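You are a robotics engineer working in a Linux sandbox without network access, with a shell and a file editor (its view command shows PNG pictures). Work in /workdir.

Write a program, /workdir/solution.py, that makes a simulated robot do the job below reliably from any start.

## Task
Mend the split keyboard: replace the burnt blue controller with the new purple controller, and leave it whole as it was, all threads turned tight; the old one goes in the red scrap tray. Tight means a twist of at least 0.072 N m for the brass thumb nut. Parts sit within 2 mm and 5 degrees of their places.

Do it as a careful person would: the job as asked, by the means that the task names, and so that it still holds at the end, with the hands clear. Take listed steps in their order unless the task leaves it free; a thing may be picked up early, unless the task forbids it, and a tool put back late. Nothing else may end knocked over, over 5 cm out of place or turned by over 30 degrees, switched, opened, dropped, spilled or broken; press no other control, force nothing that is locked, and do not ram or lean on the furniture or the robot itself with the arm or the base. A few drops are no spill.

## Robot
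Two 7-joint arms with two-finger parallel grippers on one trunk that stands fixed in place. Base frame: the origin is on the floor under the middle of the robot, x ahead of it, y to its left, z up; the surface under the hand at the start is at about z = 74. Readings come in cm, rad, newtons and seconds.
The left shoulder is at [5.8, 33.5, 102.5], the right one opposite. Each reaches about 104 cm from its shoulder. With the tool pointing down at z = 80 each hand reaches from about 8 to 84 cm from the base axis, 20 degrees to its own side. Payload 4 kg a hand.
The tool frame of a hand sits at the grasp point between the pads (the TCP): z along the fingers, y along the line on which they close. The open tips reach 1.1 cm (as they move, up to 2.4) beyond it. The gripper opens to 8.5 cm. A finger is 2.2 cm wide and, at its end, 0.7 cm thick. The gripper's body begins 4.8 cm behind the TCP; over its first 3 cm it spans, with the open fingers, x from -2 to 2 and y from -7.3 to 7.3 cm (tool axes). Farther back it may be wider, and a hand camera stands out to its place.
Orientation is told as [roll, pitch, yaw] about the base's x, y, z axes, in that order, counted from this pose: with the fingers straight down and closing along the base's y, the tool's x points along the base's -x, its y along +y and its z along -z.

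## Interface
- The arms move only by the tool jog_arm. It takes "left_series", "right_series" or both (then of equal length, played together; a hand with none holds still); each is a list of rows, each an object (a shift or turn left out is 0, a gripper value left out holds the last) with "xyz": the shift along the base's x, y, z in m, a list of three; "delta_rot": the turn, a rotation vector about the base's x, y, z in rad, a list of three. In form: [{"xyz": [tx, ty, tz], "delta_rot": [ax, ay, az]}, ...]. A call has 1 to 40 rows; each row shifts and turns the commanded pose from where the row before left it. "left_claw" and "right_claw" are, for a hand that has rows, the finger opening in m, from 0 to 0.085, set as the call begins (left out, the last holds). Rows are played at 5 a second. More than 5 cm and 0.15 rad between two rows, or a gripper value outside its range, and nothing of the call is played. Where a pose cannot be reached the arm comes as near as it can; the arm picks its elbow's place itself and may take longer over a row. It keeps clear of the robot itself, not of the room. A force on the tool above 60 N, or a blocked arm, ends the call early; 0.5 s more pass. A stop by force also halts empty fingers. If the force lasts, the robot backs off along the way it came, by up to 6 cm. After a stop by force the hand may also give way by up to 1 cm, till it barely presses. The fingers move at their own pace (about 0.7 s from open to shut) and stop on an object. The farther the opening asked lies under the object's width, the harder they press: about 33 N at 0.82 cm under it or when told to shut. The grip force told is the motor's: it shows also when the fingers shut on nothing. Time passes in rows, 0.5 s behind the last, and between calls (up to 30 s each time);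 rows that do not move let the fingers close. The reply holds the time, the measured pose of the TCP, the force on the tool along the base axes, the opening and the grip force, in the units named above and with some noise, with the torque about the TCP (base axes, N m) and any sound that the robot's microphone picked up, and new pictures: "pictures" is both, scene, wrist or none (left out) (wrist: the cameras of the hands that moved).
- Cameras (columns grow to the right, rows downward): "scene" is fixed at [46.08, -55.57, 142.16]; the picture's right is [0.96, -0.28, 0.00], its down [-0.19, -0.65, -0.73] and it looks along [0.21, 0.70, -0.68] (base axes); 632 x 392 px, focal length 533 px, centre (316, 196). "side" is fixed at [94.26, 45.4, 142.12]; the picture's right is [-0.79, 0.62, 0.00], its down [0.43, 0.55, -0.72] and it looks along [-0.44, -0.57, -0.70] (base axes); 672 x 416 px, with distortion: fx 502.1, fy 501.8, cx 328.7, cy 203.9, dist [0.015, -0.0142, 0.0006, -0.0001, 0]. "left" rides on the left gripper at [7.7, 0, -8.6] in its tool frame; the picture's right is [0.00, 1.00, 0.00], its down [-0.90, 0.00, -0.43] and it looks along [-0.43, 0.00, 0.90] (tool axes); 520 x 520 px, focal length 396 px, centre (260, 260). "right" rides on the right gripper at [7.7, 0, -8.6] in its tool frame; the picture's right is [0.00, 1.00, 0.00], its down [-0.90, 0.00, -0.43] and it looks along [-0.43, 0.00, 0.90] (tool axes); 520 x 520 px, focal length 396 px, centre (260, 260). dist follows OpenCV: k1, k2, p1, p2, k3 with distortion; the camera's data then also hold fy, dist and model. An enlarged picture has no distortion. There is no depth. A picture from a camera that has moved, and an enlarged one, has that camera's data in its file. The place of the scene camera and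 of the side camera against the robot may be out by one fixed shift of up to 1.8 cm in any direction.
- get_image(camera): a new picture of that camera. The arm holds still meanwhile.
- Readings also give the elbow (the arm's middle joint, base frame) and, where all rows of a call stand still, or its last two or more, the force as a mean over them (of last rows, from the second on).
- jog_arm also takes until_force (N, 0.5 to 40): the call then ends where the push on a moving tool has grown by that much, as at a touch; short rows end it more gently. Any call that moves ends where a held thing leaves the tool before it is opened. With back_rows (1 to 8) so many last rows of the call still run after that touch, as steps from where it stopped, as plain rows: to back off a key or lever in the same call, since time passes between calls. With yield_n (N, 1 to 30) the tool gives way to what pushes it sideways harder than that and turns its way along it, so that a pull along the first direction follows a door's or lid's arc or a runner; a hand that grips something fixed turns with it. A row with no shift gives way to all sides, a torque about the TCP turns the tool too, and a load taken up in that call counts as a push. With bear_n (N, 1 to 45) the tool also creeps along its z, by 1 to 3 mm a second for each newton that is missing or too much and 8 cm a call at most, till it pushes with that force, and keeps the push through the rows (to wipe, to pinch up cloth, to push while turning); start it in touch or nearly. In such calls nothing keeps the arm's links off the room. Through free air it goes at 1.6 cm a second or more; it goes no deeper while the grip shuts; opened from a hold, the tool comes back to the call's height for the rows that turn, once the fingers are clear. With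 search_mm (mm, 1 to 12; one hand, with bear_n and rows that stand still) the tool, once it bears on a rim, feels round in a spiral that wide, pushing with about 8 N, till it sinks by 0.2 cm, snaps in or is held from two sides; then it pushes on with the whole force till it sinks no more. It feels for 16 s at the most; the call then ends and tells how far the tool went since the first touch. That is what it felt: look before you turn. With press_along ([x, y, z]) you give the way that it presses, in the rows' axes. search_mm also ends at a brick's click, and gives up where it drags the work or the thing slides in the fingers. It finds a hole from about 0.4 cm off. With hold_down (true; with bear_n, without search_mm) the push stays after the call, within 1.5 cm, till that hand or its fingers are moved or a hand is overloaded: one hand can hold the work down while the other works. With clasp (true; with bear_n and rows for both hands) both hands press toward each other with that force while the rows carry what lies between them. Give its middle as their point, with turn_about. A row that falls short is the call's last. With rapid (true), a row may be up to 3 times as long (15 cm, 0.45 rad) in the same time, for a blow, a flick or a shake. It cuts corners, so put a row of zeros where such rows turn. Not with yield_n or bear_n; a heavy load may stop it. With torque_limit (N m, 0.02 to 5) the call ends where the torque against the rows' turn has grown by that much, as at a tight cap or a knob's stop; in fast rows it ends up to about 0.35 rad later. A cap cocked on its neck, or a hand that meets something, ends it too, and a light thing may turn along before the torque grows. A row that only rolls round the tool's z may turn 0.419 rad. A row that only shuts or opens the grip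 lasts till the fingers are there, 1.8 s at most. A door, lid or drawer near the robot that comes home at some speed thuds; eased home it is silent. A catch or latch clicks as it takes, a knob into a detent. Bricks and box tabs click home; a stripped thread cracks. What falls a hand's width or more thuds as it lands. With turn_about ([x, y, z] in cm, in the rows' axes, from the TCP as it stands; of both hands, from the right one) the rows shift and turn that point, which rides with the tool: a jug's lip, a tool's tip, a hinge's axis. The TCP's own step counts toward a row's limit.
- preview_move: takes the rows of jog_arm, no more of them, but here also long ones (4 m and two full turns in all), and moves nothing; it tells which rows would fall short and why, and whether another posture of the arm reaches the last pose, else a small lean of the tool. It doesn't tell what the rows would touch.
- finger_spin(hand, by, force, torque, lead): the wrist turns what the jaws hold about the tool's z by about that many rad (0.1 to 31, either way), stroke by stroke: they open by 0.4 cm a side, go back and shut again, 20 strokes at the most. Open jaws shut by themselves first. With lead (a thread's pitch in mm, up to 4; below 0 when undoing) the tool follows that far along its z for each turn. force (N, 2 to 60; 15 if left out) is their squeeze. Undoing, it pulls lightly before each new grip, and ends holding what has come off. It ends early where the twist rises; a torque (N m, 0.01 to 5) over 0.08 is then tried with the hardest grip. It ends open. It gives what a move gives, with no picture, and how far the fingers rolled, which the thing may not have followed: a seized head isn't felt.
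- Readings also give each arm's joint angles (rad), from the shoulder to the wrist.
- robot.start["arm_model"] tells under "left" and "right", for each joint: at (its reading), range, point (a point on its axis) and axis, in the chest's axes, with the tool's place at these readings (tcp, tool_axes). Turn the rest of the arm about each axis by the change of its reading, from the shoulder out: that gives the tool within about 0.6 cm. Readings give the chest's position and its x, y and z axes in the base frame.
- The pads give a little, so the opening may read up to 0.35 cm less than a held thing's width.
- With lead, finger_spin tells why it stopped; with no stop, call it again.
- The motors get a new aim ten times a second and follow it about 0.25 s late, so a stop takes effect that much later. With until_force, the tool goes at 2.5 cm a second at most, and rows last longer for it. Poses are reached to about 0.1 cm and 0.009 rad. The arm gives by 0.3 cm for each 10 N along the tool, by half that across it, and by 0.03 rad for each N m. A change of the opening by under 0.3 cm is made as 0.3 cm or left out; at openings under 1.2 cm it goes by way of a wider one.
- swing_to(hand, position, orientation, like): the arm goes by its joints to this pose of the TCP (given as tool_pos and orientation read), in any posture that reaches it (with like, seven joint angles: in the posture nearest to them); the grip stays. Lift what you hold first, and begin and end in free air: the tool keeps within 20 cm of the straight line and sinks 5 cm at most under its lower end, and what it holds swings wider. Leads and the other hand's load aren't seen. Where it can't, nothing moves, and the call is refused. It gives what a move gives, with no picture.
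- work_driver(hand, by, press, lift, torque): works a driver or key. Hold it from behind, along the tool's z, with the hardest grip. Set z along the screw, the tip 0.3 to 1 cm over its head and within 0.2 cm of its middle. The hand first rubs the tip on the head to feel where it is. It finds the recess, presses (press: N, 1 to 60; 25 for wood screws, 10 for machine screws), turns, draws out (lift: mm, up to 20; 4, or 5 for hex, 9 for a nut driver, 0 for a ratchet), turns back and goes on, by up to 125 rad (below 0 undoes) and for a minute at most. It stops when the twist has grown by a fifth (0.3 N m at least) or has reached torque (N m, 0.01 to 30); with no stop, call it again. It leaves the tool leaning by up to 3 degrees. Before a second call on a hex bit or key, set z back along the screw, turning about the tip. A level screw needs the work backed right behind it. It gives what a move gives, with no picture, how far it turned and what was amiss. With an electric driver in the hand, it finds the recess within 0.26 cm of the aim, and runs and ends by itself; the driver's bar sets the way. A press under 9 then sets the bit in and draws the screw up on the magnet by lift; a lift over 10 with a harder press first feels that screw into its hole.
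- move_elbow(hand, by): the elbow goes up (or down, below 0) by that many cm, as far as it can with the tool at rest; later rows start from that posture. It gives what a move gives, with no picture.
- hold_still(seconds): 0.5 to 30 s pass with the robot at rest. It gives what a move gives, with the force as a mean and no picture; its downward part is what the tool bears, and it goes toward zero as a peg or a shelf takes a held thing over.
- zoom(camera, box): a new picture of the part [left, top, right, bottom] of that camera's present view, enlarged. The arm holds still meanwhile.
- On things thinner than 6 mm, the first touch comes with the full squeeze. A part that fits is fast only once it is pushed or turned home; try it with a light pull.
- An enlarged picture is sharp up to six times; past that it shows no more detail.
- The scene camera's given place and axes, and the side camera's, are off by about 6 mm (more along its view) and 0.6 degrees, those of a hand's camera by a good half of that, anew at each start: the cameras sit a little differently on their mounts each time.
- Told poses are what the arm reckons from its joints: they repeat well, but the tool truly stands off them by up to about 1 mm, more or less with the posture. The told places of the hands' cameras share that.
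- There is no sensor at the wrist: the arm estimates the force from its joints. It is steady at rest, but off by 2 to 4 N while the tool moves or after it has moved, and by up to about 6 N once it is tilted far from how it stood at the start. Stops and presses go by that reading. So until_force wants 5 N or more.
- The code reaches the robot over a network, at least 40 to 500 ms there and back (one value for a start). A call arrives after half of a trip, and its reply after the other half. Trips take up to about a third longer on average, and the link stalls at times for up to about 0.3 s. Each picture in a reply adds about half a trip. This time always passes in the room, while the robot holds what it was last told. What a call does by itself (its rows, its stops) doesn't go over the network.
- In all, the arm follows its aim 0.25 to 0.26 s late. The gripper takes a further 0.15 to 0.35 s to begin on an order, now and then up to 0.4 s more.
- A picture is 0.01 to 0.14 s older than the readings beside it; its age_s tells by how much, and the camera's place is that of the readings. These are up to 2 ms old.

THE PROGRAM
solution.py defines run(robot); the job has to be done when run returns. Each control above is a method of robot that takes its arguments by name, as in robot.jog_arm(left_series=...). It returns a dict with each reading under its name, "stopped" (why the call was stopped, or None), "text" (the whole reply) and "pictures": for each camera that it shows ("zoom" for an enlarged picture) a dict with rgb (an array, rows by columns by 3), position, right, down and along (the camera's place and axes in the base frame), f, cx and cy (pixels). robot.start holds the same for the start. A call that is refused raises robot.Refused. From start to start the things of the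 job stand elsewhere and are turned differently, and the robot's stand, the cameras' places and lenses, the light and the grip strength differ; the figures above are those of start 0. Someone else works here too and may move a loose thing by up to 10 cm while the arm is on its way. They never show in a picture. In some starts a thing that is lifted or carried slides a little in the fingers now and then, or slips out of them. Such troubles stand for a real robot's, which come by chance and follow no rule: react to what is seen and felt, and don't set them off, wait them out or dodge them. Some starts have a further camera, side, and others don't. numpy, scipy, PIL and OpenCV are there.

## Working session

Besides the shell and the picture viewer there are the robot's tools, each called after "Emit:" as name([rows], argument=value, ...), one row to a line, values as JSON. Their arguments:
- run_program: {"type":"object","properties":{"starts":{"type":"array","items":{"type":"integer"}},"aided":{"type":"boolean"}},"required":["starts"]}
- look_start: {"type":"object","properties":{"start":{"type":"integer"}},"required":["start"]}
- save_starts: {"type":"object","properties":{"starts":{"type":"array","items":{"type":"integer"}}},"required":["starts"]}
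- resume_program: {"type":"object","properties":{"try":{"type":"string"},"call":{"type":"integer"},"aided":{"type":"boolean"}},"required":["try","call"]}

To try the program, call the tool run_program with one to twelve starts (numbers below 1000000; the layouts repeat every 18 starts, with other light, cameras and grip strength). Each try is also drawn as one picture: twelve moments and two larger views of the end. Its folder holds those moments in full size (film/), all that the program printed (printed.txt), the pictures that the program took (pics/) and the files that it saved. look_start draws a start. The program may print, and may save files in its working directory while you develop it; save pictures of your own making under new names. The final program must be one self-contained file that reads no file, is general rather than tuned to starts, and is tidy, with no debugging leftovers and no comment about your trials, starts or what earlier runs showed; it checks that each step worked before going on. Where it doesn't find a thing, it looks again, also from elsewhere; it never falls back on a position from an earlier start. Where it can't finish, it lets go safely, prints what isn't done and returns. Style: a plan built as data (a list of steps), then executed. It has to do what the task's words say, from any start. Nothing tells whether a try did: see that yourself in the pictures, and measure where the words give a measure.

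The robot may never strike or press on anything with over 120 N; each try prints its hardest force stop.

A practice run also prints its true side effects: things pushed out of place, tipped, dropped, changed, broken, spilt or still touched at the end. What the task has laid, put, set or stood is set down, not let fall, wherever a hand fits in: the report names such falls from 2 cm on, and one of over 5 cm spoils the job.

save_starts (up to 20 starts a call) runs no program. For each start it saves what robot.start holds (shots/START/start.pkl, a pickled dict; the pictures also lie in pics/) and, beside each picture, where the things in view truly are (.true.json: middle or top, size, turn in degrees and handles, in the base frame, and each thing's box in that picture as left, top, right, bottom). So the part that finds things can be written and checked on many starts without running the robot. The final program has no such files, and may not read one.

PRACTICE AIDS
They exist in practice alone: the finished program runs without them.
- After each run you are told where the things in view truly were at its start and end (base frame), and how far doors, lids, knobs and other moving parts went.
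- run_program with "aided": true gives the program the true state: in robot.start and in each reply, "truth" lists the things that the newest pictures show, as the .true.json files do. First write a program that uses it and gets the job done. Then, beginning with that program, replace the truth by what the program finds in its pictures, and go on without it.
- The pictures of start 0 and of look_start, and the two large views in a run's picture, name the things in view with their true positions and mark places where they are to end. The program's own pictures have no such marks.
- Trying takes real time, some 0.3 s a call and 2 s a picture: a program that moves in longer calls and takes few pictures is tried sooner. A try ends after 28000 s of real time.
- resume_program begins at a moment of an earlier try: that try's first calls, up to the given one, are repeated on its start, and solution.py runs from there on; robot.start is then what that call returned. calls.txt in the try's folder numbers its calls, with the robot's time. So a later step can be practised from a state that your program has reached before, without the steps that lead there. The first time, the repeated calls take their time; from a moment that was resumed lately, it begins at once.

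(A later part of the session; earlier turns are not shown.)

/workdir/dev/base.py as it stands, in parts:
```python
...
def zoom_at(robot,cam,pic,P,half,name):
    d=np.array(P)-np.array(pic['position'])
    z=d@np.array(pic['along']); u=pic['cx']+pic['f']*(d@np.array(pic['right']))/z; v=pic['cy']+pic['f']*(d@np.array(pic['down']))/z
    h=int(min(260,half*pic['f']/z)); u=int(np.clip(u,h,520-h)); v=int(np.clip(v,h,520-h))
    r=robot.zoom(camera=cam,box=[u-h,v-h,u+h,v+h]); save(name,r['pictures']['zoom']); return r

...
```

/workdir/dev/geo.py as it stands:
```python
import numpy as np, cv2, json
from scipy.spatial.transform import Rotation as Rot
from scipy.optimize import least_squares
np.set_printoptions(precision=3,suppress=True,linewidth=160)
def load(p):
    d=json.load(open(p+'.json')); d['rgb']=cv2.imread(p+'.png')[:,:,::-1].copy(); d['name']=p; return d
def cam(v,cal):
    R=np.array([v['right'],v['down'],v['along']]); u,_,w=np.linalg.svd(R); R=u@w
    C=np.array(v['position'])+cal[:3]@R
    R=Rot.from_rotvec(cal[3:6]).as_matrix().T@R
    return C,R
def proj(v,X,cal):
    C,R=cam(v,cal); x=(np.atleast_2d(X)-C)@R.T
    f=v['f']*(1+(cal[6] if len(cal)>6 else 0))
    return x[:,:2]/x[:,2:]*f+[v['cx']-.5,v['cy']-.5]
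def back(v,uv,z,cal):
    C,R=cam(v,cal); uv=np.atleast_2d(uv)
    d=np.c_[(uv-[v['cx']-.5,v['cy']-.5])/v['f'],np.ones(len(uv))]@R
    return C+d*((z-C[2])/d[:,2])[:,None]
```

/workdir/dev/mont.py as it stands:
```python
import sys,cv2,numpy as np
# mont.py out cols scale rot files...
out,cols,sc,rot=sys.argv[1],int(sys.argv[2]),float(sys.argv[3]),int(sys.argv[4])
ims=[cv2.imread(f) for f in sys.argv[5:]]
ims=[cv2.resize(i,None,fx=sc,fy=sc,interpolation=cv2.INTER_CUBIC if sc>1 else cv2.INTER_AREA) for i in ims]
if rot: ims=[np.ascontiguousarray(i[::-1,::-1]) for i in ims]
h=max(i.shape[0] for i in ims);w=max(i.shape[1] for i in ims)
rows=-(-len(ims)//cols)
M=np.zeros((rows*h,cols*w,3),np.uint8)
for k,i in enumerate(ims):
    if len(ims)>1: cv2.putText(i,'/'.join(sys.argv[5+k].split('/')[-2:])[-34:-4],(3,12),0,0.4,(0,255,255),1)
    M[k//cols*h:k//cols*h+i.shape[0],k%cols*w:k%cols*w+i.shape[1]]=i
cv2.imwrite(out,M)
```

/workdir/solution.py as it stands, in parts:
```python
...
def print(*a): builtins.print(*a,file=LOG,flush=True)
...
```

View /tmp/a.png

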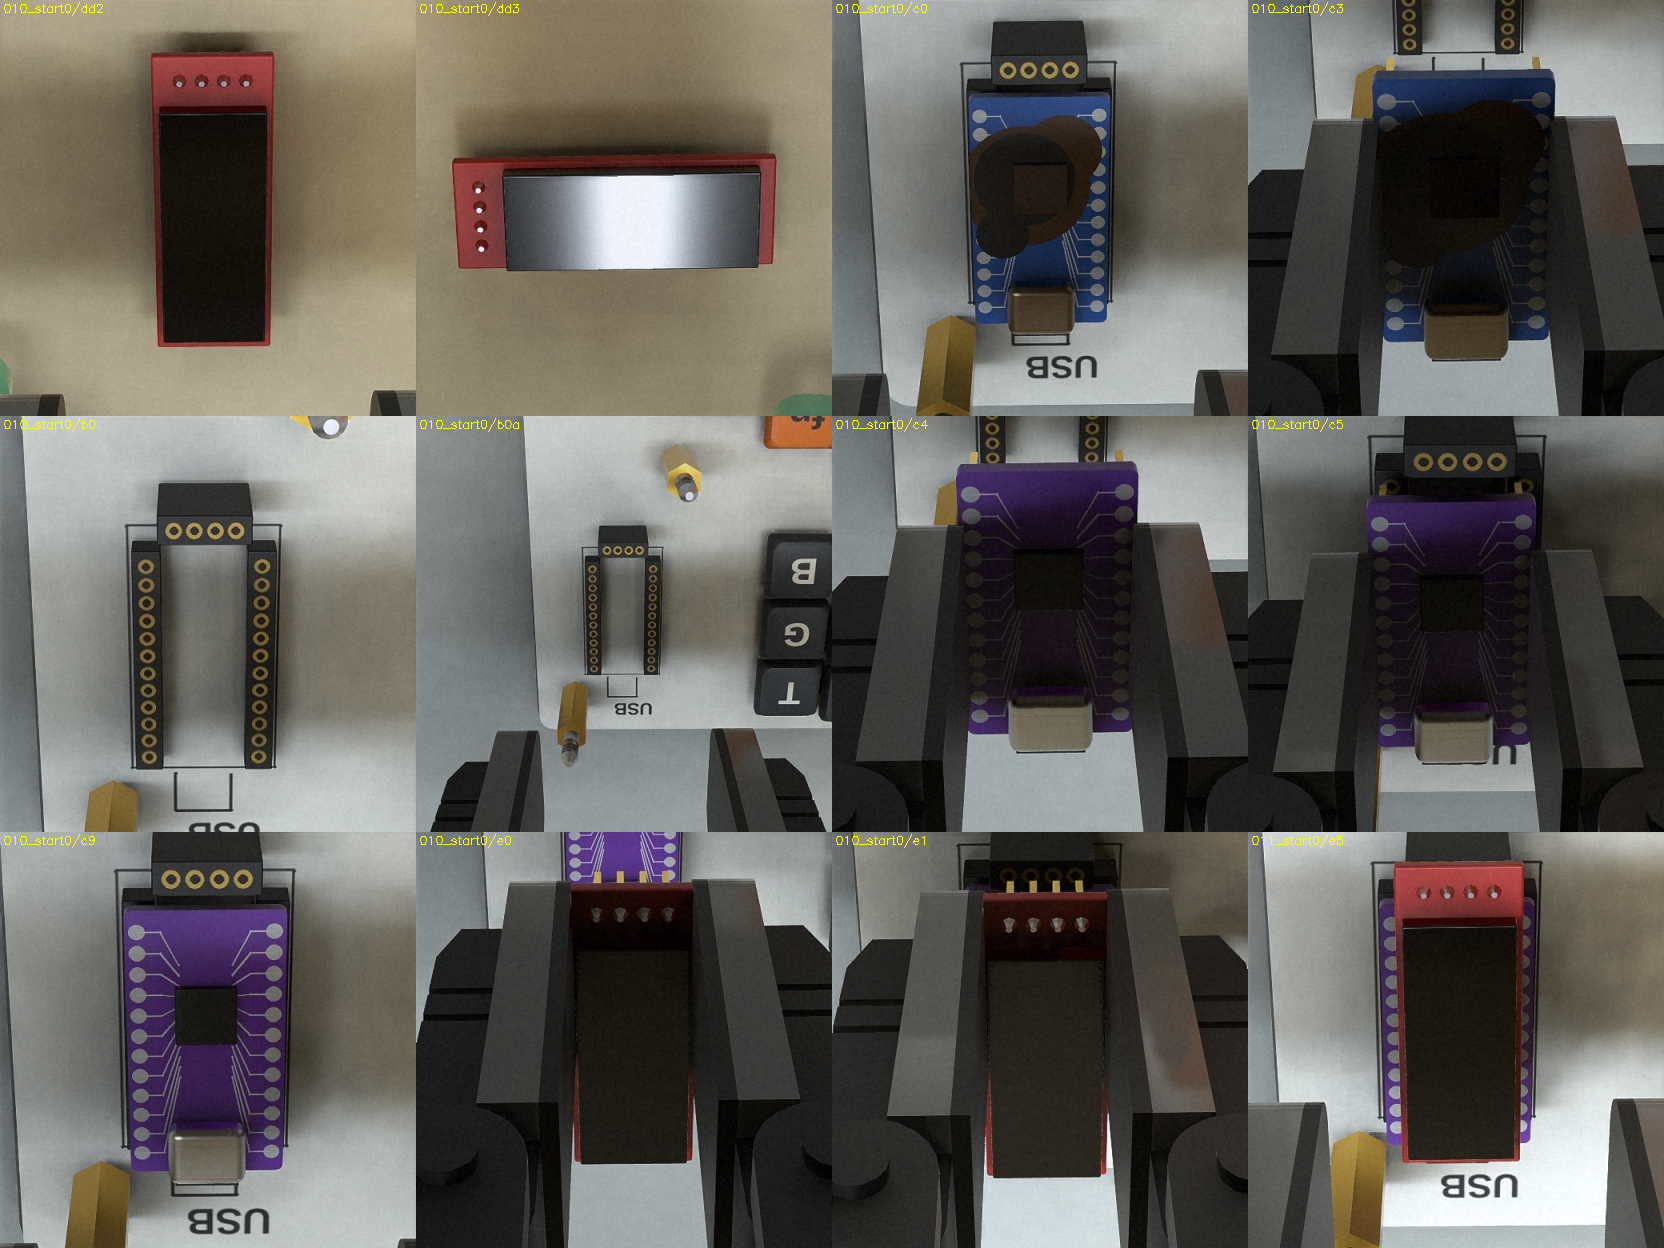

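View /tmp/b.png

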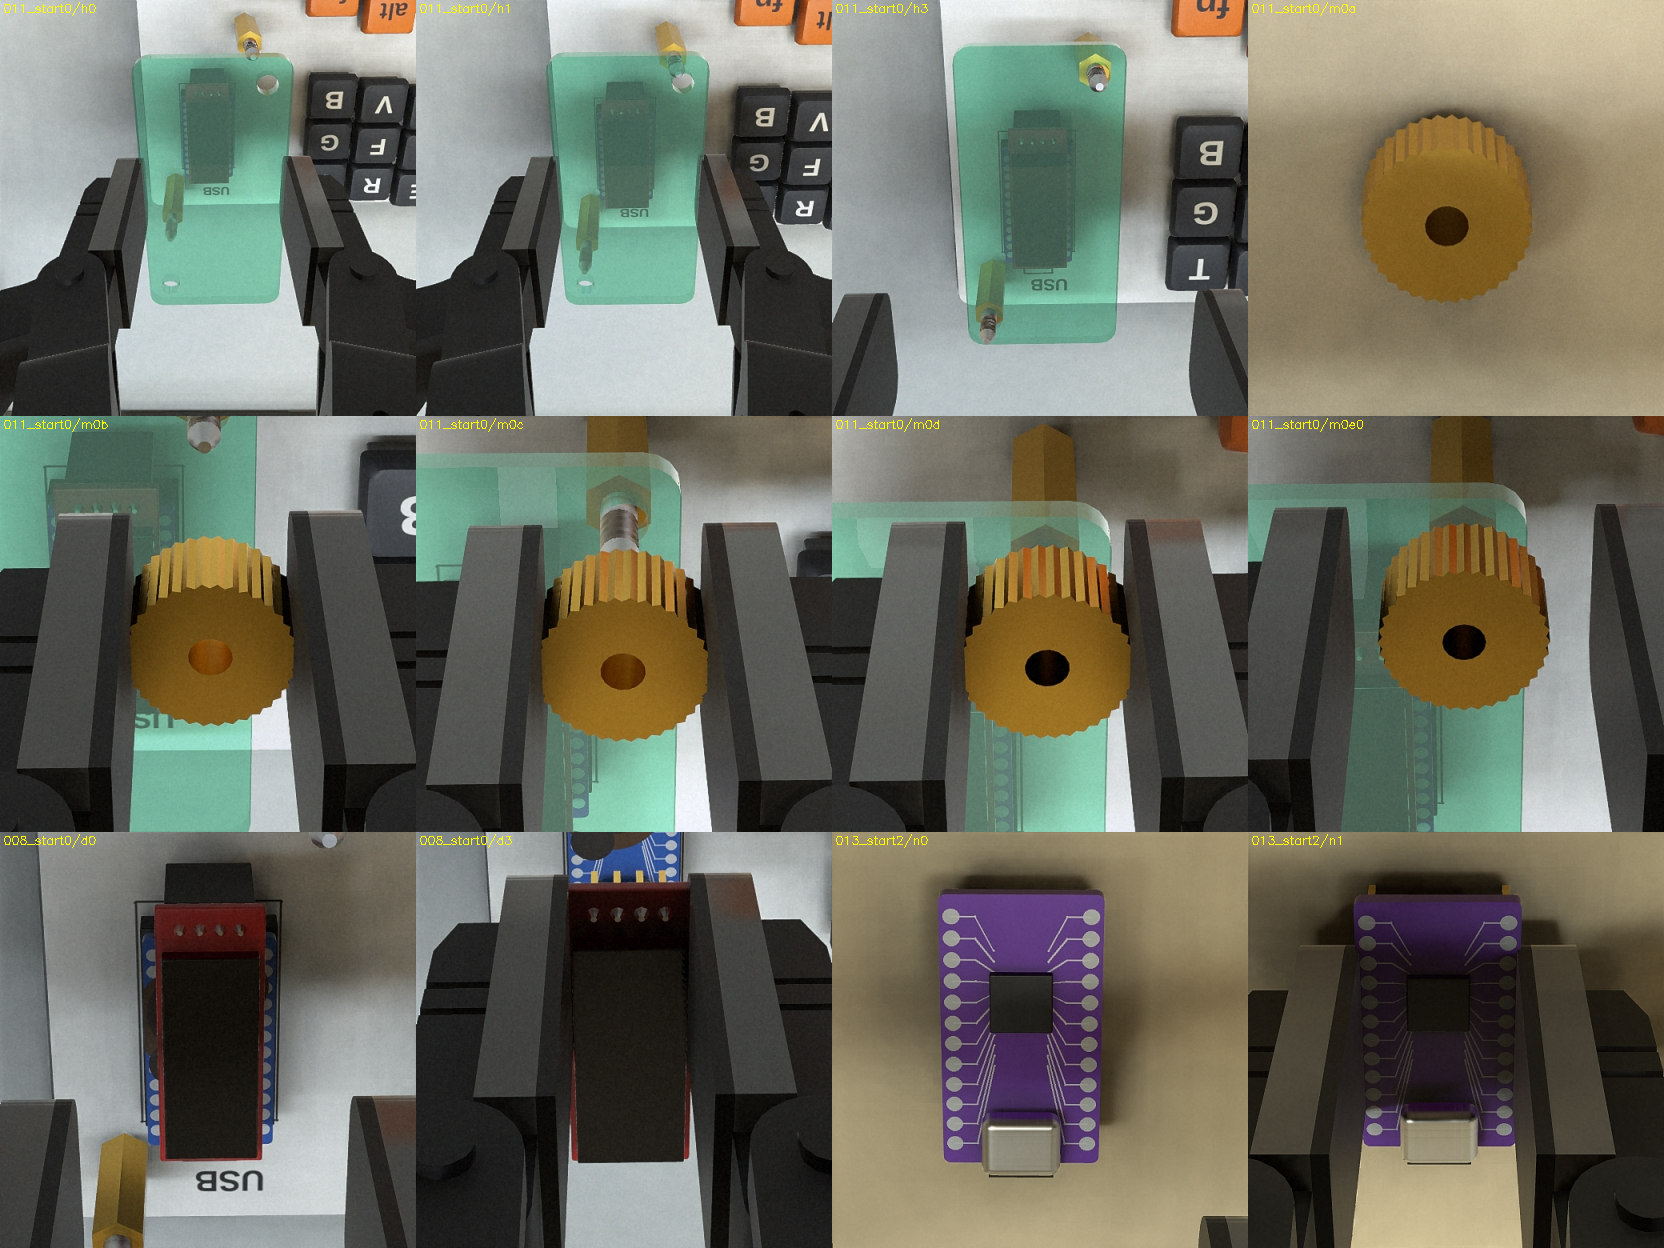

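```bash
cd /workdir; cat > /tmp/col.py <<'E'
import sys; sys.path.append('/workdir/dev')
from geo import *
import glob
Z=np.zeros(6)
def ab(c): c=np.asarray(c,float)+4; return np.round([np.log(c[0]/c[1]),np.log(c[2]/c[1]),c.mean()],2)
for s in (1,2,7,12,14,15,22,27):
    d=f'runs/013_start{s}/'
    s0=load(d+'s0'); med=np.median(s0['rgb'][:300].reshape(-1,3),0); g=med.mean()/med
    T={t['name']:t for n in ('s1','s0') for t in json.load(open(d+n+'_pose.json'))['truth']}
    kb=np.array(T['split keyboard half']['centre'])*[1,1,0]
    def at(v,X,r=2):
        u,w=np.round(proj(v,np.array(X),Z)[0]).astype(int)
        if not(r<=u<520-r and r<=w<520-r): return None
        return ab(np.median(v['rgb'][w-r:w+r+1,u-r:u+r+1].reshape(-1,3),0)*g)
    s1=load(d+'s1'); kw=load(d+'kw')
    print(s,'med',med,'f',s0['f'],'tray',at(s0,np.array(T['beige spares tray']['centre'])),'scrap',at(s1,T['red scrap tray']['centre']),'board',at(s0,kb+[-4,-5,75.2],1),'key',at(s0,kb+[1.5,2,76.3],4),'guard',at(s0,kb+[-1,-6,77.8]))
E
python /tmp/col.py
cat > /tmp/sc.py <<'E'
import cv2,numpy as np,sys
out=[]
for f,ref in [('runs/013_start%d/%s.png'%(s,n),'runs/013_start%d/s0.png'%s) for s,n in [(1,'s0'),(7,'s0'),(14,'s0'),(22,'s0'),(1,'kw'),(7,'kw'),(14,'kw'),(22,'kw')]]+[('runs/'+x+'.png','runs/010_start0/b0_w.png') for x in ('010_start0/dd2_w','010_start0/c0','010_start0/sc','011_start0/m0a_w')]:
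    im=cv2.imread(f)[:,:,::-1].astype(np.float32); r=cv2.imread(ref)[:,:,::-1]
    med=np.median(r[:300].reshape(-1,3),0); im=cv2.GaussianBlur(im*(med.mean()/med).astype(np.float32),(0,0),1)+4
    a=np.log(im[...,0]/im[...,1]); b=np.log(im[...,2]/im[...,1]); ok=im.max(2)>35
    P=np.zeros((400,400,3),np.uint8)
    for k in np.arange(-1.5,1.6,.5):
        cv2.line(P,(int(200+k*125),0),(int(200+k*125),400),(90,90,90) if k else (160,160,160)); cv2.line(P,(0,int(200+k*125)),(400,int(200+k*125)),(90,90,90) if k else (160,160,160))
    u=np.clip(200+a[ok]*125,0,399).astype(int); v=np.clip(200-b[ok]*125,0,399).astype(int)
    H=np.zeros((400,400)); np.add.at(H,(v,u),1)
    c=im[ok]; c=c/c.max(1,keepdims=True)*255*np.clip(np.log1p(H[v,u])/3,0,1)[:,None]; P[v,u]=c[:,::-1]
    cv2.putText(P,f[5:-4],(3,12),0,0.4,(0,255,255),1); out.append(P)
cv2.imwrite('/tmp/a.png',np.vstack([np.hstack(out[i:i+4]) for i in (0,4,8)]))
E
python /tmp/sc.py
```

```text
1 med [145. 155. 150.] f 396.5 tray [  0.09  -0.15 184.85] scrap [ 0.91 -0.02 85.28] board [  0.01   0.01 214.03] key [-0.02  0.08 64.32] guard [-0.15 -0.1  78.53]
2 med [206. 208. 185.] f 396.5 tray [  0.07  -0.11 228.24] scrap [  0.97  -0.03 101.81] board [  0.01   0.04 252.88] key [-0.01  0.08 86.51] guard [-0.32 -0.1  87.72]
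7 med [195. 202. 187.] f 396.5 tray [  0.08  -0.14 228.27] scrap [  1.02  -0.05 104.89] board [  0.03   0.07 258.91] key [-0.03  0.06 83.07] guard [-0.06 -0.11 97.53]
12 med [155. 151. 133.] f 396.5 tray [  0.08  -0.12 170.45] scrap [ 0.88 -0.02 79.47] board [  0.01   0.03 194.78] key [-0.01  0.09 66.86] guard [ -0.43  -0.13 114.45]
14 med [165. 169. 161.] f 396.5 tray [  0.08  -0.14 201.12] scrap [ 0.97 -0.02 94.99] board [  0.01   0.03 251.06] key [-0.    0.08 79.39] guard [-0.22 -0.12 90.24]
15 med [176. 192. 187.] f 396.5 tray [  0.08  -0.14 216.38] scrap [  0.9   -0.   106.02] board [  0.04   0.03 255.48] key [-0.03  0.08 88.26] guard [ -0.35  -0.11 122.38]
22 med [201. 206. 201.] f 396.5 tray [  0.06  -0.12 237.63] scrap [  0.95  -0.03 107.64] board [  0.02   0.03 234.69] key [-0.02  0.05 94.68] guard [ -0.37  -0.11 151.8 ]
27 med [151. 148. 136.] f 396.5 tray [  0.09  -0.14 164.34] scrap [ 1.01 -0.04 83.02] board [  0.01   0.01 200.32] key [-0.    0.06 59.08] guard [-0.18 -0.13 64.65]
```

View /tmp/a.png

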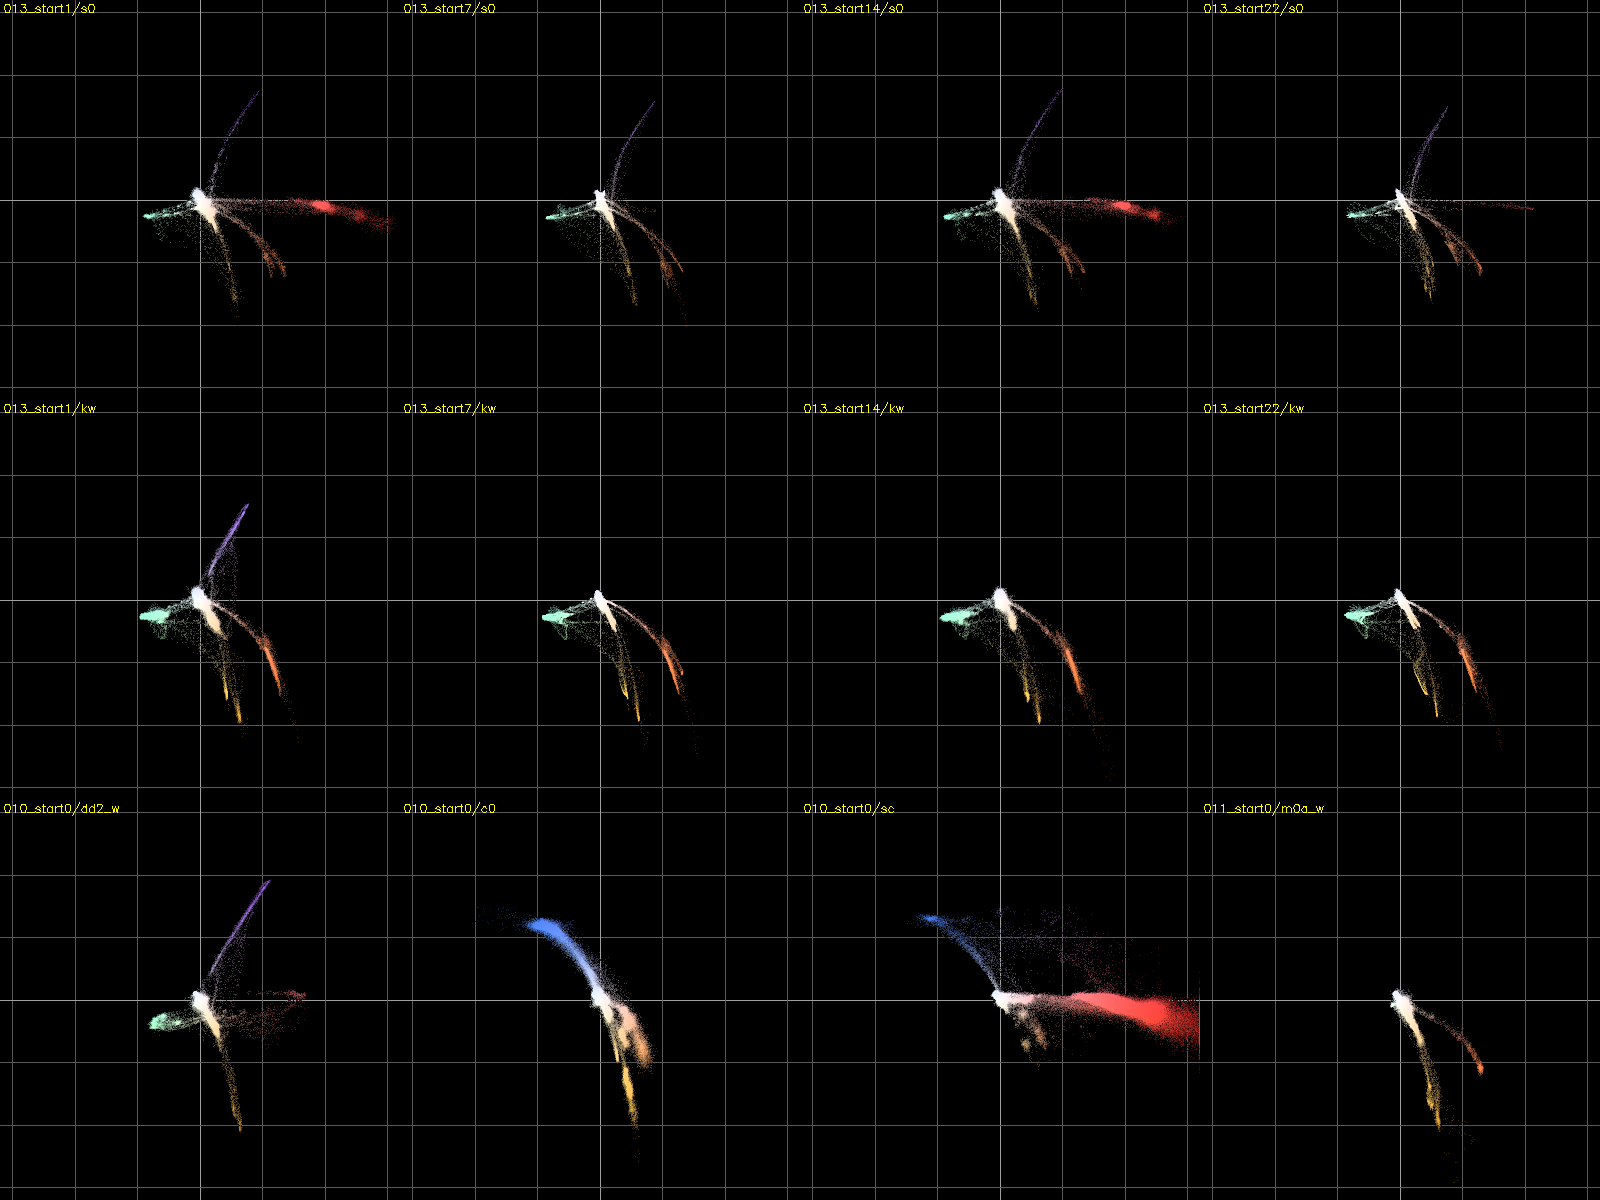

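```bash
mkdir -p /workdir/dev/src; cd /workdir; cat > dev/src/a_geometry.py <<'E'
import itertools
from dataclasses import dataclass

import cv2
import numpy as np
from scipy.optimize import least_squares
from scipy.spatial.transform import Rotation

# ---------------------------------------------------------------- poses (4 x 4, cm and rad)


def pose(x=0.0, y=0.0, z=0.0, roll=0.0, pitch=0.0, yaw=0.0):
    frame = np.eye(4)
    frame[:3, :3] = Rotation.from_euler("xyz", [roll, pitch, yaw]).as_matrix()
    frame[:3, 3] = x, y, z
    return frame


def steps_to_poses(steps):
    """Turns rows of (shift, rotation vector) into poses."""
    steps = np.array(steps, float)
    frames = np.tile(np.eye(4), steps.shape[:-1] + (1, 1))
    frames[..., :3, :3] = Rotation.from_rotvec(steps[..., 3:]).as_matrix()
    frames[..., :3, 3] = steps[..., :3]
    return frames


def step_between(start, end):
    """The (shift, rotation vector) that leads from one pose to another, in the first one's axes."""
    change = inverse(start) @ end
    return np.r_[change[:3, 3], Rotation.from_matrix(change[:3, :3]).as_rotvec()]


def inverse(frame):
    return np.linalg.inv(frame)


def carry_points(frame, points):
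    return np.asarray(points, float) @ frame[..., :3, :3].swapaxes(-1, -2) + frame[..., None, :3, 3]


def shifted(frame, x=0.0, y=0.0, z=0.0):
    return pose(x, y, z) @ frame


def at_height(frame, z):
    return shifted(frame, z=z - frame[2, 3])


def heading(frame):
    return float(np.arctan2(-frame[0, 1], frame[1, 1]))


def wrapped(angle, period=2 * np.pi):
    return (angle + period / 2) % period - period / 2


def apart(first, second):
    return float(np.linalg.norm(first[:2, 3] - second[:2, 3]))


E
cat > dev/src/b_vision.py <<'E'
# ---------------------------------------------------------------- pictures

# Hue from, hue to (degrees in the plane of log R/G and log B/G), least and most saturation.
COLOURS = {
    "red": (-16, 14, 0.45, 9.0),
    "orange": (-58, -25, 0.5, 9.0),
    "brass": (-90, -62, 0.45, 9.0),
    "beige": (-80, -40, 0.08, 0.45),
    "green": (165, 225, 0.15, 9.0),
    "purple": (42, 88, 0.3, 9.0),
    "blue": (98, 155, 0.3, 9.0),
}


class View:
    """A picture with its camera; `mount` corrects the told camera pose, `gains` the colour cast."""

    def __init__(self, picture, mount, gains):
        self.told = camera_pose(picture)
        self.frame = self.told @ mount
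        self.focal = picture["f"]
        self.centre = np.array([picture["cx"], picture["cy"]]) - 0.5
        self.rgb = cv2.GaussianBlur(np.float32(picture["rgb"] * gains), (0, 0), 1.0) + 4

    def project(self, points):
        local = (points - self.frame[:3, 3]) @ self.frame[:3, :3]
        return local[..., :2] / np.maximum(local[..., 2:], 1.0) * self.focal + self.centre

    def on_level(self, pixels, z):
        """Where the rays through these pixels meet the height z."""
        pixels = np.atleast_2d(pixels)
        rays = np.c_[(pixels - self.centre) / self.focal, np.ones(len(pixels))] @ self.frame[:3, :3].T
        return self.frame[:3, 3] + rays * ((z - self.frame[2, 3]) / rays[:, 2:])

    def shows(self, pixels, margin=3):
        return np.all((pixels >= margin) & (pixels < np.array(self.rgb.shape[1::-1]) - margin), axis=-1)

    def scale_at(self, point):
        """Pixels to a centimetre."""
        return self.focal / max((point - self.frame[:3, 3]) @ self.frame[:3, 2], 1.0)

    def mask(self, colour):
        low, high, least, most = COLOURS[colour]
        logs = np.log(self.rgb)
        red, blue = logs[..., 0] - logs[..., 1], logs[..., 2] - logs[..., 1]
        hue, saturation = np.degrees(np.arctan2(blue, red)), np.hypot(red, blue)
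        return ((hue - low) % 360 < high - low) & (saturation > least) & (saturation < most) \
            & (self.rgb.max(axis=2) > 35)

    def from_above(self, image, frame, half_x, half_y, cell):
        """Resamples an image of this view on the xy plane of a pose: rows along x, columns along y."""
        x, y = np.meshgrid(spaced(half_x, cell), spaced(half_y, cell), indexing="ij")
        pixels = self.project(carry_points(frame, np.dstack([x, y, 0 * x])))
        return cv2.remap(np.float32(image), np.float32(pixels), None, cv2.INTER_LINEAR)


def camera_pose(picture):
    frame = pose(*picture["position"])
    axes = np.array([picture["right"], picture["down"], picture["along"]], float).T
    frame[:3, :3] = Rotation.from_matrix(axes).as_matrix()
    return frame


def spaced(half, step):
    count = int(round(half / step))
    return np.arange(-count, count + 1) * step


# ---------------------------------------------------------------- edge models and their fit
# An edge sample is a row of: place (3), direction (3), tone (3), wall (1). Seen from above, the
# tone (weights on R, G, B) is stronger to the left of the direction. Where the wall below an edge
# faces the camera, the outline runs along the wall's foot.


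def samples(points, directions, tone, wall):
    count = len(points)
    return np.c_[points, np.broadcast_to(directions, (count, 3)), np.tile(tone, (count, 1)), np.full(count, wall)]


def line(start, end, tone, wall=0.0, pitch=0.1):
    span = np.subtract(end, start, dtype=float)
    length = np.linalg.norm(span)
    count = max(2, int(length / pitch))
    return samples(start + np.outer((np.arange(count) + 0.5) / count, span), span / length, tone, wall)


def rectangle(x0, x1, half_y, z, tone, wall=0.0, corner=0.06, pitch=0.1):
    x, y = (x0 + corner, x1 - corner), half_y - corner
    sides = [((x[0], -half_y), (x[1], -half_y)), ((x1, -y), (x1, y)),
             ((x[1], half_y), (x[0], half_y)), ((x0, y), (x0, -y))]
    return np.vstack([line((*start, z), (*end, z), tone, wall, pitch) for start, end in sides])


def circles(centres, radius, tone, wall=0.0, count=8):
    angles = (np.arange(count) + 0.5) * 2 * np.pi / count
    spokes = np.c_[np.cos(angles), np.sin(angles), np.zeros(count)]
    return np.vstack([samples(centre + radius * spokes, np.cross([0, 0, 1], spokes), tone, wall)
                      for centre in np.array(centres, float)])


def outline(model, frame, view):
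    """The samples' places in the model's axes, their pixels, and the pixel direction toward the tone."""
    eye = carry_points(inverse(frame), view.frame[None, :3, 3])
    faces_eye = np.sum((eye - model[:, :3]) * np.cross(model[:, 3:6], [0, 0, 1]), axis=-1) > 0
    places = model[:, :3] - (faces_eye * model[:, 9])[..., None] * [0, 0, 1]
    pixels = view.project(carry_points(frame, places))
    along = view.project(carry_points(frame, places + 0.01 * model[:, 3:6])) - pixels
    return places, pixels, along[..., ::-1] * [1, -1] / np.linalg.norm(along, axis=-1, keepdims=True)


def best_candidate(model, views, frames, blur):
    """Of many poses, the one whose edges lie best on those of the pictures, blurred by `blur` cm."""
    model = model[np.linspace(0, len(model) - 1, min(len(model), 160)).astype(int)]
    scores = np.zeros(len(frames))
    for view in views:
        sigma = max(1.0, blur * view.scale_at(frames[0, :3, 3]))
        logs = cv2.GaussianBlur(np.log(view.rgb), (0, 0), sigma)
        slopes = np.stack([np.gradient(logs, axis=1), np.gradient(logs, axis=0)], axis=2) * sigma
        for first in range(0, len(frames), 500):
            _, pixels, inward = outline(model, frames[first:first + 500], view)
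            shown = view.shows(pixels)
            column, row = np.moveaxis(np.rint(pixels * shown[..., None]).astype(int), -1, 0)
            rise = np.einsum("mnac,mna,nc->mn", slopes[row, column], inward, model[:, 6:9])
            scores[first:first + 500] += np.mean(np.tanh(rise / 0.1) * shown, axis=1)
    return frames[np.argmax(scores)]


def match_edges(model, frame, view, reach):
    """Looks for each sample's edge within `reach` pixels; gives the places, and their edges as lines."""
    places, pixels, inward = outline(model, frame, view)
    offsets = np.arange(-reach - 2.0, reach + 3.0)
    across = np.float32(pixels[:, None] + offsets[:, None] * inward[:, None])
    strips = cv2.remap(view.rgb, across, None, cv2.INTER_LINEAR, borderMode=cv2.BORDER_REPLICATE)
    slopes = (strips[:, 2:] - strips[:, :-2]) / strips.mean(axis=1, keepdims=True)
    rise = np.einsum("nsc,nc->ns", slopes, model[:, 6:9])
    peak = np.argmax(rise[:, 1:-1] * np.exp(-0.5 * (offsets[2:-2] / reach) ** 2), axis=1) + 1
    before, top, after = (rise[np.arange(len(rise)), peak + side] for side in (-1, 0, 1))
    offset = offsets[peak + 1] + np.clip(0.5 * (before - after) / np.minimum(before - 2 * top + after, -1e-6), -1, 1)
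    found = (top > 0.05) & view.shows(pixels) & (np.abs(offset) < reach)
    return places[found], inward[found], (np.sum(pixels * inward, axis=1) + offset)[found]


def edge_errors(matches, frame, view):
    places, inward, levels = matches
    return np.sum(view.project(carry_points(frame, places)) * inward, axis=-1) - levels


def refine(model, views, frame, prior, spread):
    """Draws a pose onto the edges, held to `prior` within `spread`; gives it and the share of edges met."""
    probes = steps_to_poses(np.vstack([np.zeros(6), 1e-4 * np.eye(6)]))
    for reach in (9, 7, 5, 4, 3, 3, 3):
        matches = [match_edges(model, frame, view, reach) for view in views]
        for _ in range(2):
            errors = np.hstack([edge_errors(match, frame @ probes, view) for match, view in zip(matches, views)])
            weights = 1 / np.sqrt((1 + (errors[0] / (0.3 * reach)) ** 2) * max(1.0, errors.shape[1] / 30))
            system = np.vstack([(errors[1:] - errors[0]).T / 1e-4 * weights[:, None], np.diag(1 / spread)])
            wanted = np.r_[-errors[0] * weights, -step_between(prior, frame) / spread]
            frame = frame @ steps_to_poses(np.linalg.lstsq(system, wanted, rcond=None)[0])
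    return frame, np.sum(np.abs(errors[0]) < 2) / (len(model) * len(views))


def fit(model, views, guess, spread, step=0.08):
    """The pose of a model within `spread` (shifts and turns in its own axes) of a guess."""
    spread = np.array(spread, float)
    size = np.abs(model[:, :3]).max(axis=0)
    levers = np.r_[1, 1, 1, size[1], size[0], size[:2].max()]
    axes = [spaced(half, step / lever) if half * lever > step else [0] for half, lever in zip(spread, levers)]
    start = best_candidate(model, views, guess @ steps_to_poses(list(itertools.product(*axes))), step / 2)
    return refine(model, views, start, guess, np.maximum(spread, 1e-4))


E
cat > dev/vt.py <<'E'
import json,glob,sys,os
for _f in sorted(glob.glob('/workdir/dev/src/[a-c]_*.py')): exec(open(_f).read())
np.set_printoptions(precision=3,suppress=True,linewidth=170)
def pic(p):
    d=json.load(open(p+'.json')); d['rgb']=cv2.imread(p+'.png')[:,:,::-1].copy(); return d
M0=steps_to_poses(np.load('/workdir/dev/cal0.npy')[:6])
def gains_of(p):
    m=np.median(pic(p)['rgb'][:300].reshape(-1,3),0); return m.mean()/m
G0=gains_of('/workdir/runs/010_start0/b0_w')
def V0(p): return View(pic('/workdir/runs/'+p.replace('/','_start0/')),M0,G0)
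def six(T): return np.r_[T[:3,3],np.degrees(Rotation.from_matrix(T[:3,:3]).as_euler('xyz'))]
def overlay(model,T,v,text=''):
    im=np.ascontiguousarray(np.clip((v.rgb/255)**0.7*255,0,255).astype(np.uint8)[:,:,::-1])
    pl,px,inw=outline(model,T,v); m=match_edges(model,T,v,3); e=edge_errors(m,T,v); good={tuple(p) for p,x in zip(m[0],e) if abs(x)<2}
    for p,q in zip(px,pl): cv2.circle(im,tuple(int(x) for x in np.rint(np.clip(p,-1e4,1e4)*8)),10,(0,255,0) if tuple(q) in good else (0,0,255),-1,cv2.LINE_AA,3)
    cv2.putText(im,text,(3,14),0,0.45,(0,255,255),1); return im
def sheet(ims,cols,out='/tmp/a.png',sc=1):
    h=max(i.shape[0] for i in ims);w=max(i.shape[1] for i in ims); M=np.zeros((-(-len(ims)//cols)*h,cols*w,3),np.uint8)
    for k,i in enumerate(ims): M[k//cols*h:k//cols*h+i.shape[0],k%cols*w:k%cols*w+i.shape[1]]=i
    cv2.imwrite(out,cv2.resize(M,None,fx=sc,fy=sc,interpolation=cv2.INTER_AREA))
def plan(v,T,hx,hy,cell,tick=0.5,text=''):
    im=np.ascontiguousarray(np.clip((v.from_above(v.rgb,T,hx,hy,cell)/255)**0.7*255,0,255).astype(np.uint8)[:,:,::-1]); o=im.copy()
    for t in spaced(hx,tick): r=int(round((t+hx)/cell)); cv2.line(o,(0,r),(2000,r),(255,255,0),1); cv2.putText(im,'%.1f'%t,(0,r),0,0.35,(0,255,255),1)
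    for t in spaced(hy,tick): c=int(round((t+hy)/cell)); cv2.line(o,(c,0),(c,2000),(255,255,0),1); cv2.putText(im,'%.1f'%t,(c,10),0,0.35,(0,255,255),1)
    im=cv2.addWeighted(im,0.75,o,0.25,0); cv2.putText(im,text,(30,im.shape[0]-6),0,0.45,(0,255,255),1); return im
def measure(build,p0,views,T=np.eye(4),reaches=(12,9,7,5,4,3,3)):
    p=np.array(p0,float)
    for r in reaches:
        model=build(p); ms=[]
        for v in views:
            pl,px,inw=outline(model,T,v); m=match_edges(model,T,v,r)
            idx=[i for i,q in enumerate(pl) if (np.abs(m[0]-q).sum(1)<1e-9).any()]
            ms.append((idx,m[1],m[2]))
        def res(q):
            mod=build(q)
            return np.concatenate([(outline(mod,T,v)[1][i]*n).sum(1)-l for v,(i,n,l) in zip(views,ms)]+[(q-p0)*0.5])
        s=least_squares(res,p,loss='cauchy',f_scale=0.3*r,diff_step=None,x_scale=1.0,max_nfev=6); p=s.x
    return p,np.median(np.abs(s.fun)),len(s.fun)
E
cat > /tmp/m.py <<'E'
exec(open('/workdir/dev/vt.py').read())
ims=[plan(V0('010/c9'),pose(65.91,-5.26,76.05),2.5,1.3,0.0065,text='ctrl z76.05'),plan(V0('011/e5'),pose(65.4,-5.26,77.05),2.5,1.3,0.0065,text='disp 77.05'),plan(V0('010/b0'),pose(65.91,-5.26,75.63),2.5,1.3,0.0065),plan(V0('010/c0'),pose(65.91,-5.26,76.05),2.5,1.3,0.0065)]
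sheet(ims,4)
E
python /tmp/m.py; python dev/mont.py /tmp/b.png 4 0.8 0 runs/009_start0/{nn0,nn1,nn2}.png runs/010_start0/dd4.png
```

```text
(no output)
```

View /tmp/a.png

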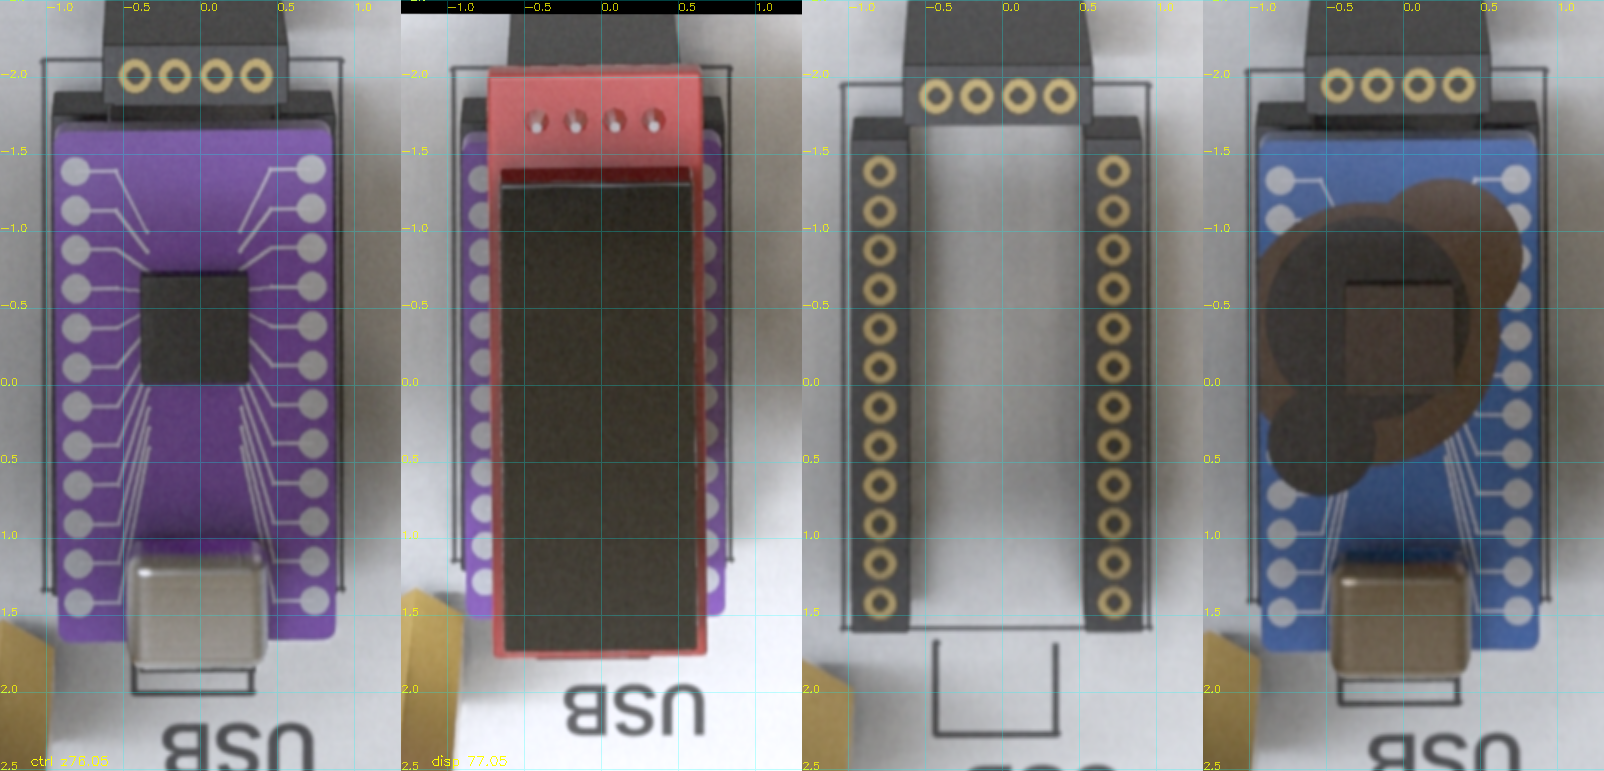

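View /tmp/b.png

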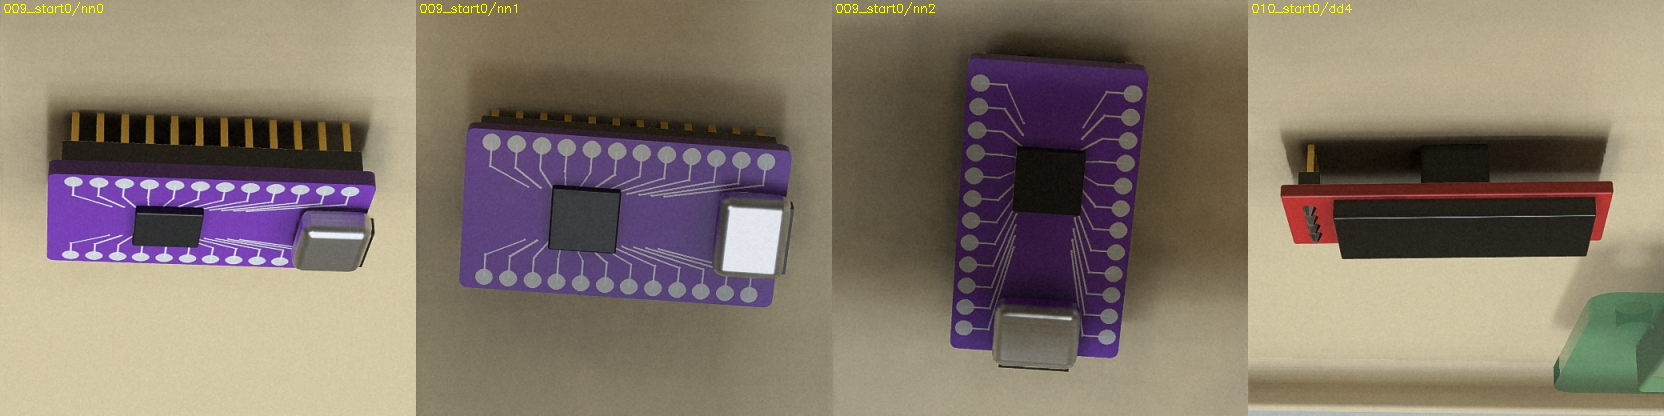

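```bash
cd /workdir; cat > /tmp/m.py <<'E'
exec(open('/workdir/dev/vt.py').read())
PAD=(0,1,-.3); PUR=(0,-1,1); DARK=(-.33,-.33,-.33); GOLD=(1,.3,-.8); RED=(1,-1,0)
xs=(np.arange(12)-5.5)*.254
def pads(r=.097,p=.254,w=.762): return circles([(x/.254*p,y,0) for x in xs for y in(-w,w)],r,PAD)
vs=[V0('009/nn%d'%i) for i in range(3)]
ims=[]
Ts=[]
for v in vs:
    T,s=fit(pads(),[v],pose(64.1,-19.3,75.2,yaw=-.087),(.3,.3,.05,.02,.02,.1)); print(six(T),s)
T,s=refine(pads(),vs,T,T,np.array([.3,.3,.3,.1,.1,.1])); print('joint',six(T),s)
for v in vs:
    Ti,s=refine(pads(),[v],T,T,np.array([.3,.3,.3,.1,.1,.1])); Ts.append(Ti); print(six(Ti),s)
print('pads',measure(lambda p:pads(*p),[.097,.254,.762],vs,T,(4,3,3)))
print('pcb',measure(lambda p:rectangle(p[0],p[1],p[2],0,PUR,p[3],corner=.12),[-1.65,1.65,.9,.16],vs,T,(6,4,3,3)))
print('chip',measure(lambda p:rectangle(p[0],p[1],p[2],p[3],(0,0,-1),p[3],corner=.05),[-.75,-.05,.35,.1],vs,T,(6,4,3,3)))
# side elevation of controller, plane y=+0.762
v=vs[0]; side=np.sign((inverse(Ts[0])@v.frame)[1,3])
ims.append(plan(v,Ts[0]@pose(0,side*.79,0)@pose(pitch=np.pi/2)@pose(roll=side*np.pi/2*-1)@pose(),1.2,2,0.005,.2))
# display
dv=[V0('010/dd%d'%i) for i in (2,3,4)]
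c,s_=np.cos(-.087),np.sin(-.087); P=np.array([67.1+c*-4.5-s_*-2+.9,-25.6+s_*-4.5+c*-2])
pcb=lambda p:rectangle(-p[0],p[0],p[1],0,RED,p[2])
T,s=fit(pcb([1.9,.7,.12]),dv[:2],pose(P[0],P[1],75.15),(.3,.3,.1,.02,.02,.1)); print('disp',six(T),s)
for k in range(3):
    T,s=refine(pcb([1.9,.7,.12]),dv,T,T,np.array([.3,.3,.3,.1,.1,.1])); print('joint',six(T),s)
print('dpcb',measure(pcb,[1.9,.7,.12],dv,T,(6,4,3,3)))
print('glass',measure(lambda p:rectangle(p[0],p[1],p[2],p[3],(-1,.5,0),p[3],corner=.05),[-1.3,1.7,.6,.25],dv,T,(9,6,4,3,3)))
v=dv[2]; side=np.sign((inverse(T)@v.frame)[1,3])
for y in (.41,.7): ims.append(plan(v,T@pose(0,side*y,0)@pose(pitch=np.pi/2)@pose(roll=side*np.pi/2*-1),1.2,2,0.005,.2))
ims.append(plan(dv[0],T@pose(0,0,0,yaw=-np.pi/2),1.2,2,0.005,.2))
sheet(ims,2)
E
python /tmp/m.py
```

```text
[ 64.016 -19.28   75.169  -0.359   0.192  -4.885] 0.9166666666666666
[ 64.039 -19.276  75.181  -0.403   0.068  -4.761] 1.0
[ 64.015 -19.298  75.197  -0.063   0.103  -4.745] 1.0
joint [ 64.033 -19.294  75.158  -0.299   0.068  -4.729] 0.9236111111111112
[ 64.016 -19.308  75.153  -0.43    0.202  -4.909] 0.9166666666666666
[ 64.04  -19.297  75.137  -0.816   0.076  -4.772] 1.0
[ 64.016 -19.298  75.196  -0.083   0.106  -4.749] 1.0
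pads (array([0.093, 0.255, 0.765]), np.float64(0.5355093843747909), 563)
pcb (array([-1.654,  1.652,  0.903,  0.167]), np.float64(0.6607076847416238), 252)Traceback (most recent call last):
  File "/tmp/m.py", line 15, in <module>
    print('chip',measure(lambda p:rectangle(p[0],p[1],p[2],p[3],(0,0,-1),p[3],corner=.05),[-.75,-.05,.35,.1],vs,T,(6,4,3,3)))
                 ~~~~~~~^^^^^^^^^^^^^^^^^^^^^^^^^^^^^^^^^^^^^^^^^^^^^^^^^^^^^^^^^^^^^^^^^^^^^^^^^^^^^^^^^^^^^^^^^^^^^^^^^^^^
  File "<string>", line 37, in measure
    return func(*args, **kwargs)
    result = trf(vector_fun.fun, vector_fun.jac, x0, f0, J0, lb, ub, ftol, xtol,
                 gtol, max_nfev, x_scale, loss_function, tr_solver,
                 tr_options.copy(), verbose, callback=callback_wrapped)
    return trf_no_bounds(
        fun, jac, x0, f0, J0, ftol, xtol, gtol, max_nfev, x_scale,
        loss_function, tr_solver, tr_options, verbose, callback=callback)
    f_new = fun(x_new)
    self._update_fun()
    ~~~~~~~~~~~~~~~~^^
    self.f = self.fun_wrapped(xp_copy(self.x))
             ~~~~~~~~~~~~~~~~^^^^^^^^^^^^^^^^^
    return np.atleast_1d(self.fun(x))
                         ~~~~~~~~^^^
    return self.f(x, *self.args, **self.kwargs)
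           ~~~~~~^^^^^^^^^^^^^^^^^^^^^^^^^^^^^^
  File "<string>", line 36, in res
IndexError: index 18 is out of bounds for axis 0 with size 18
```

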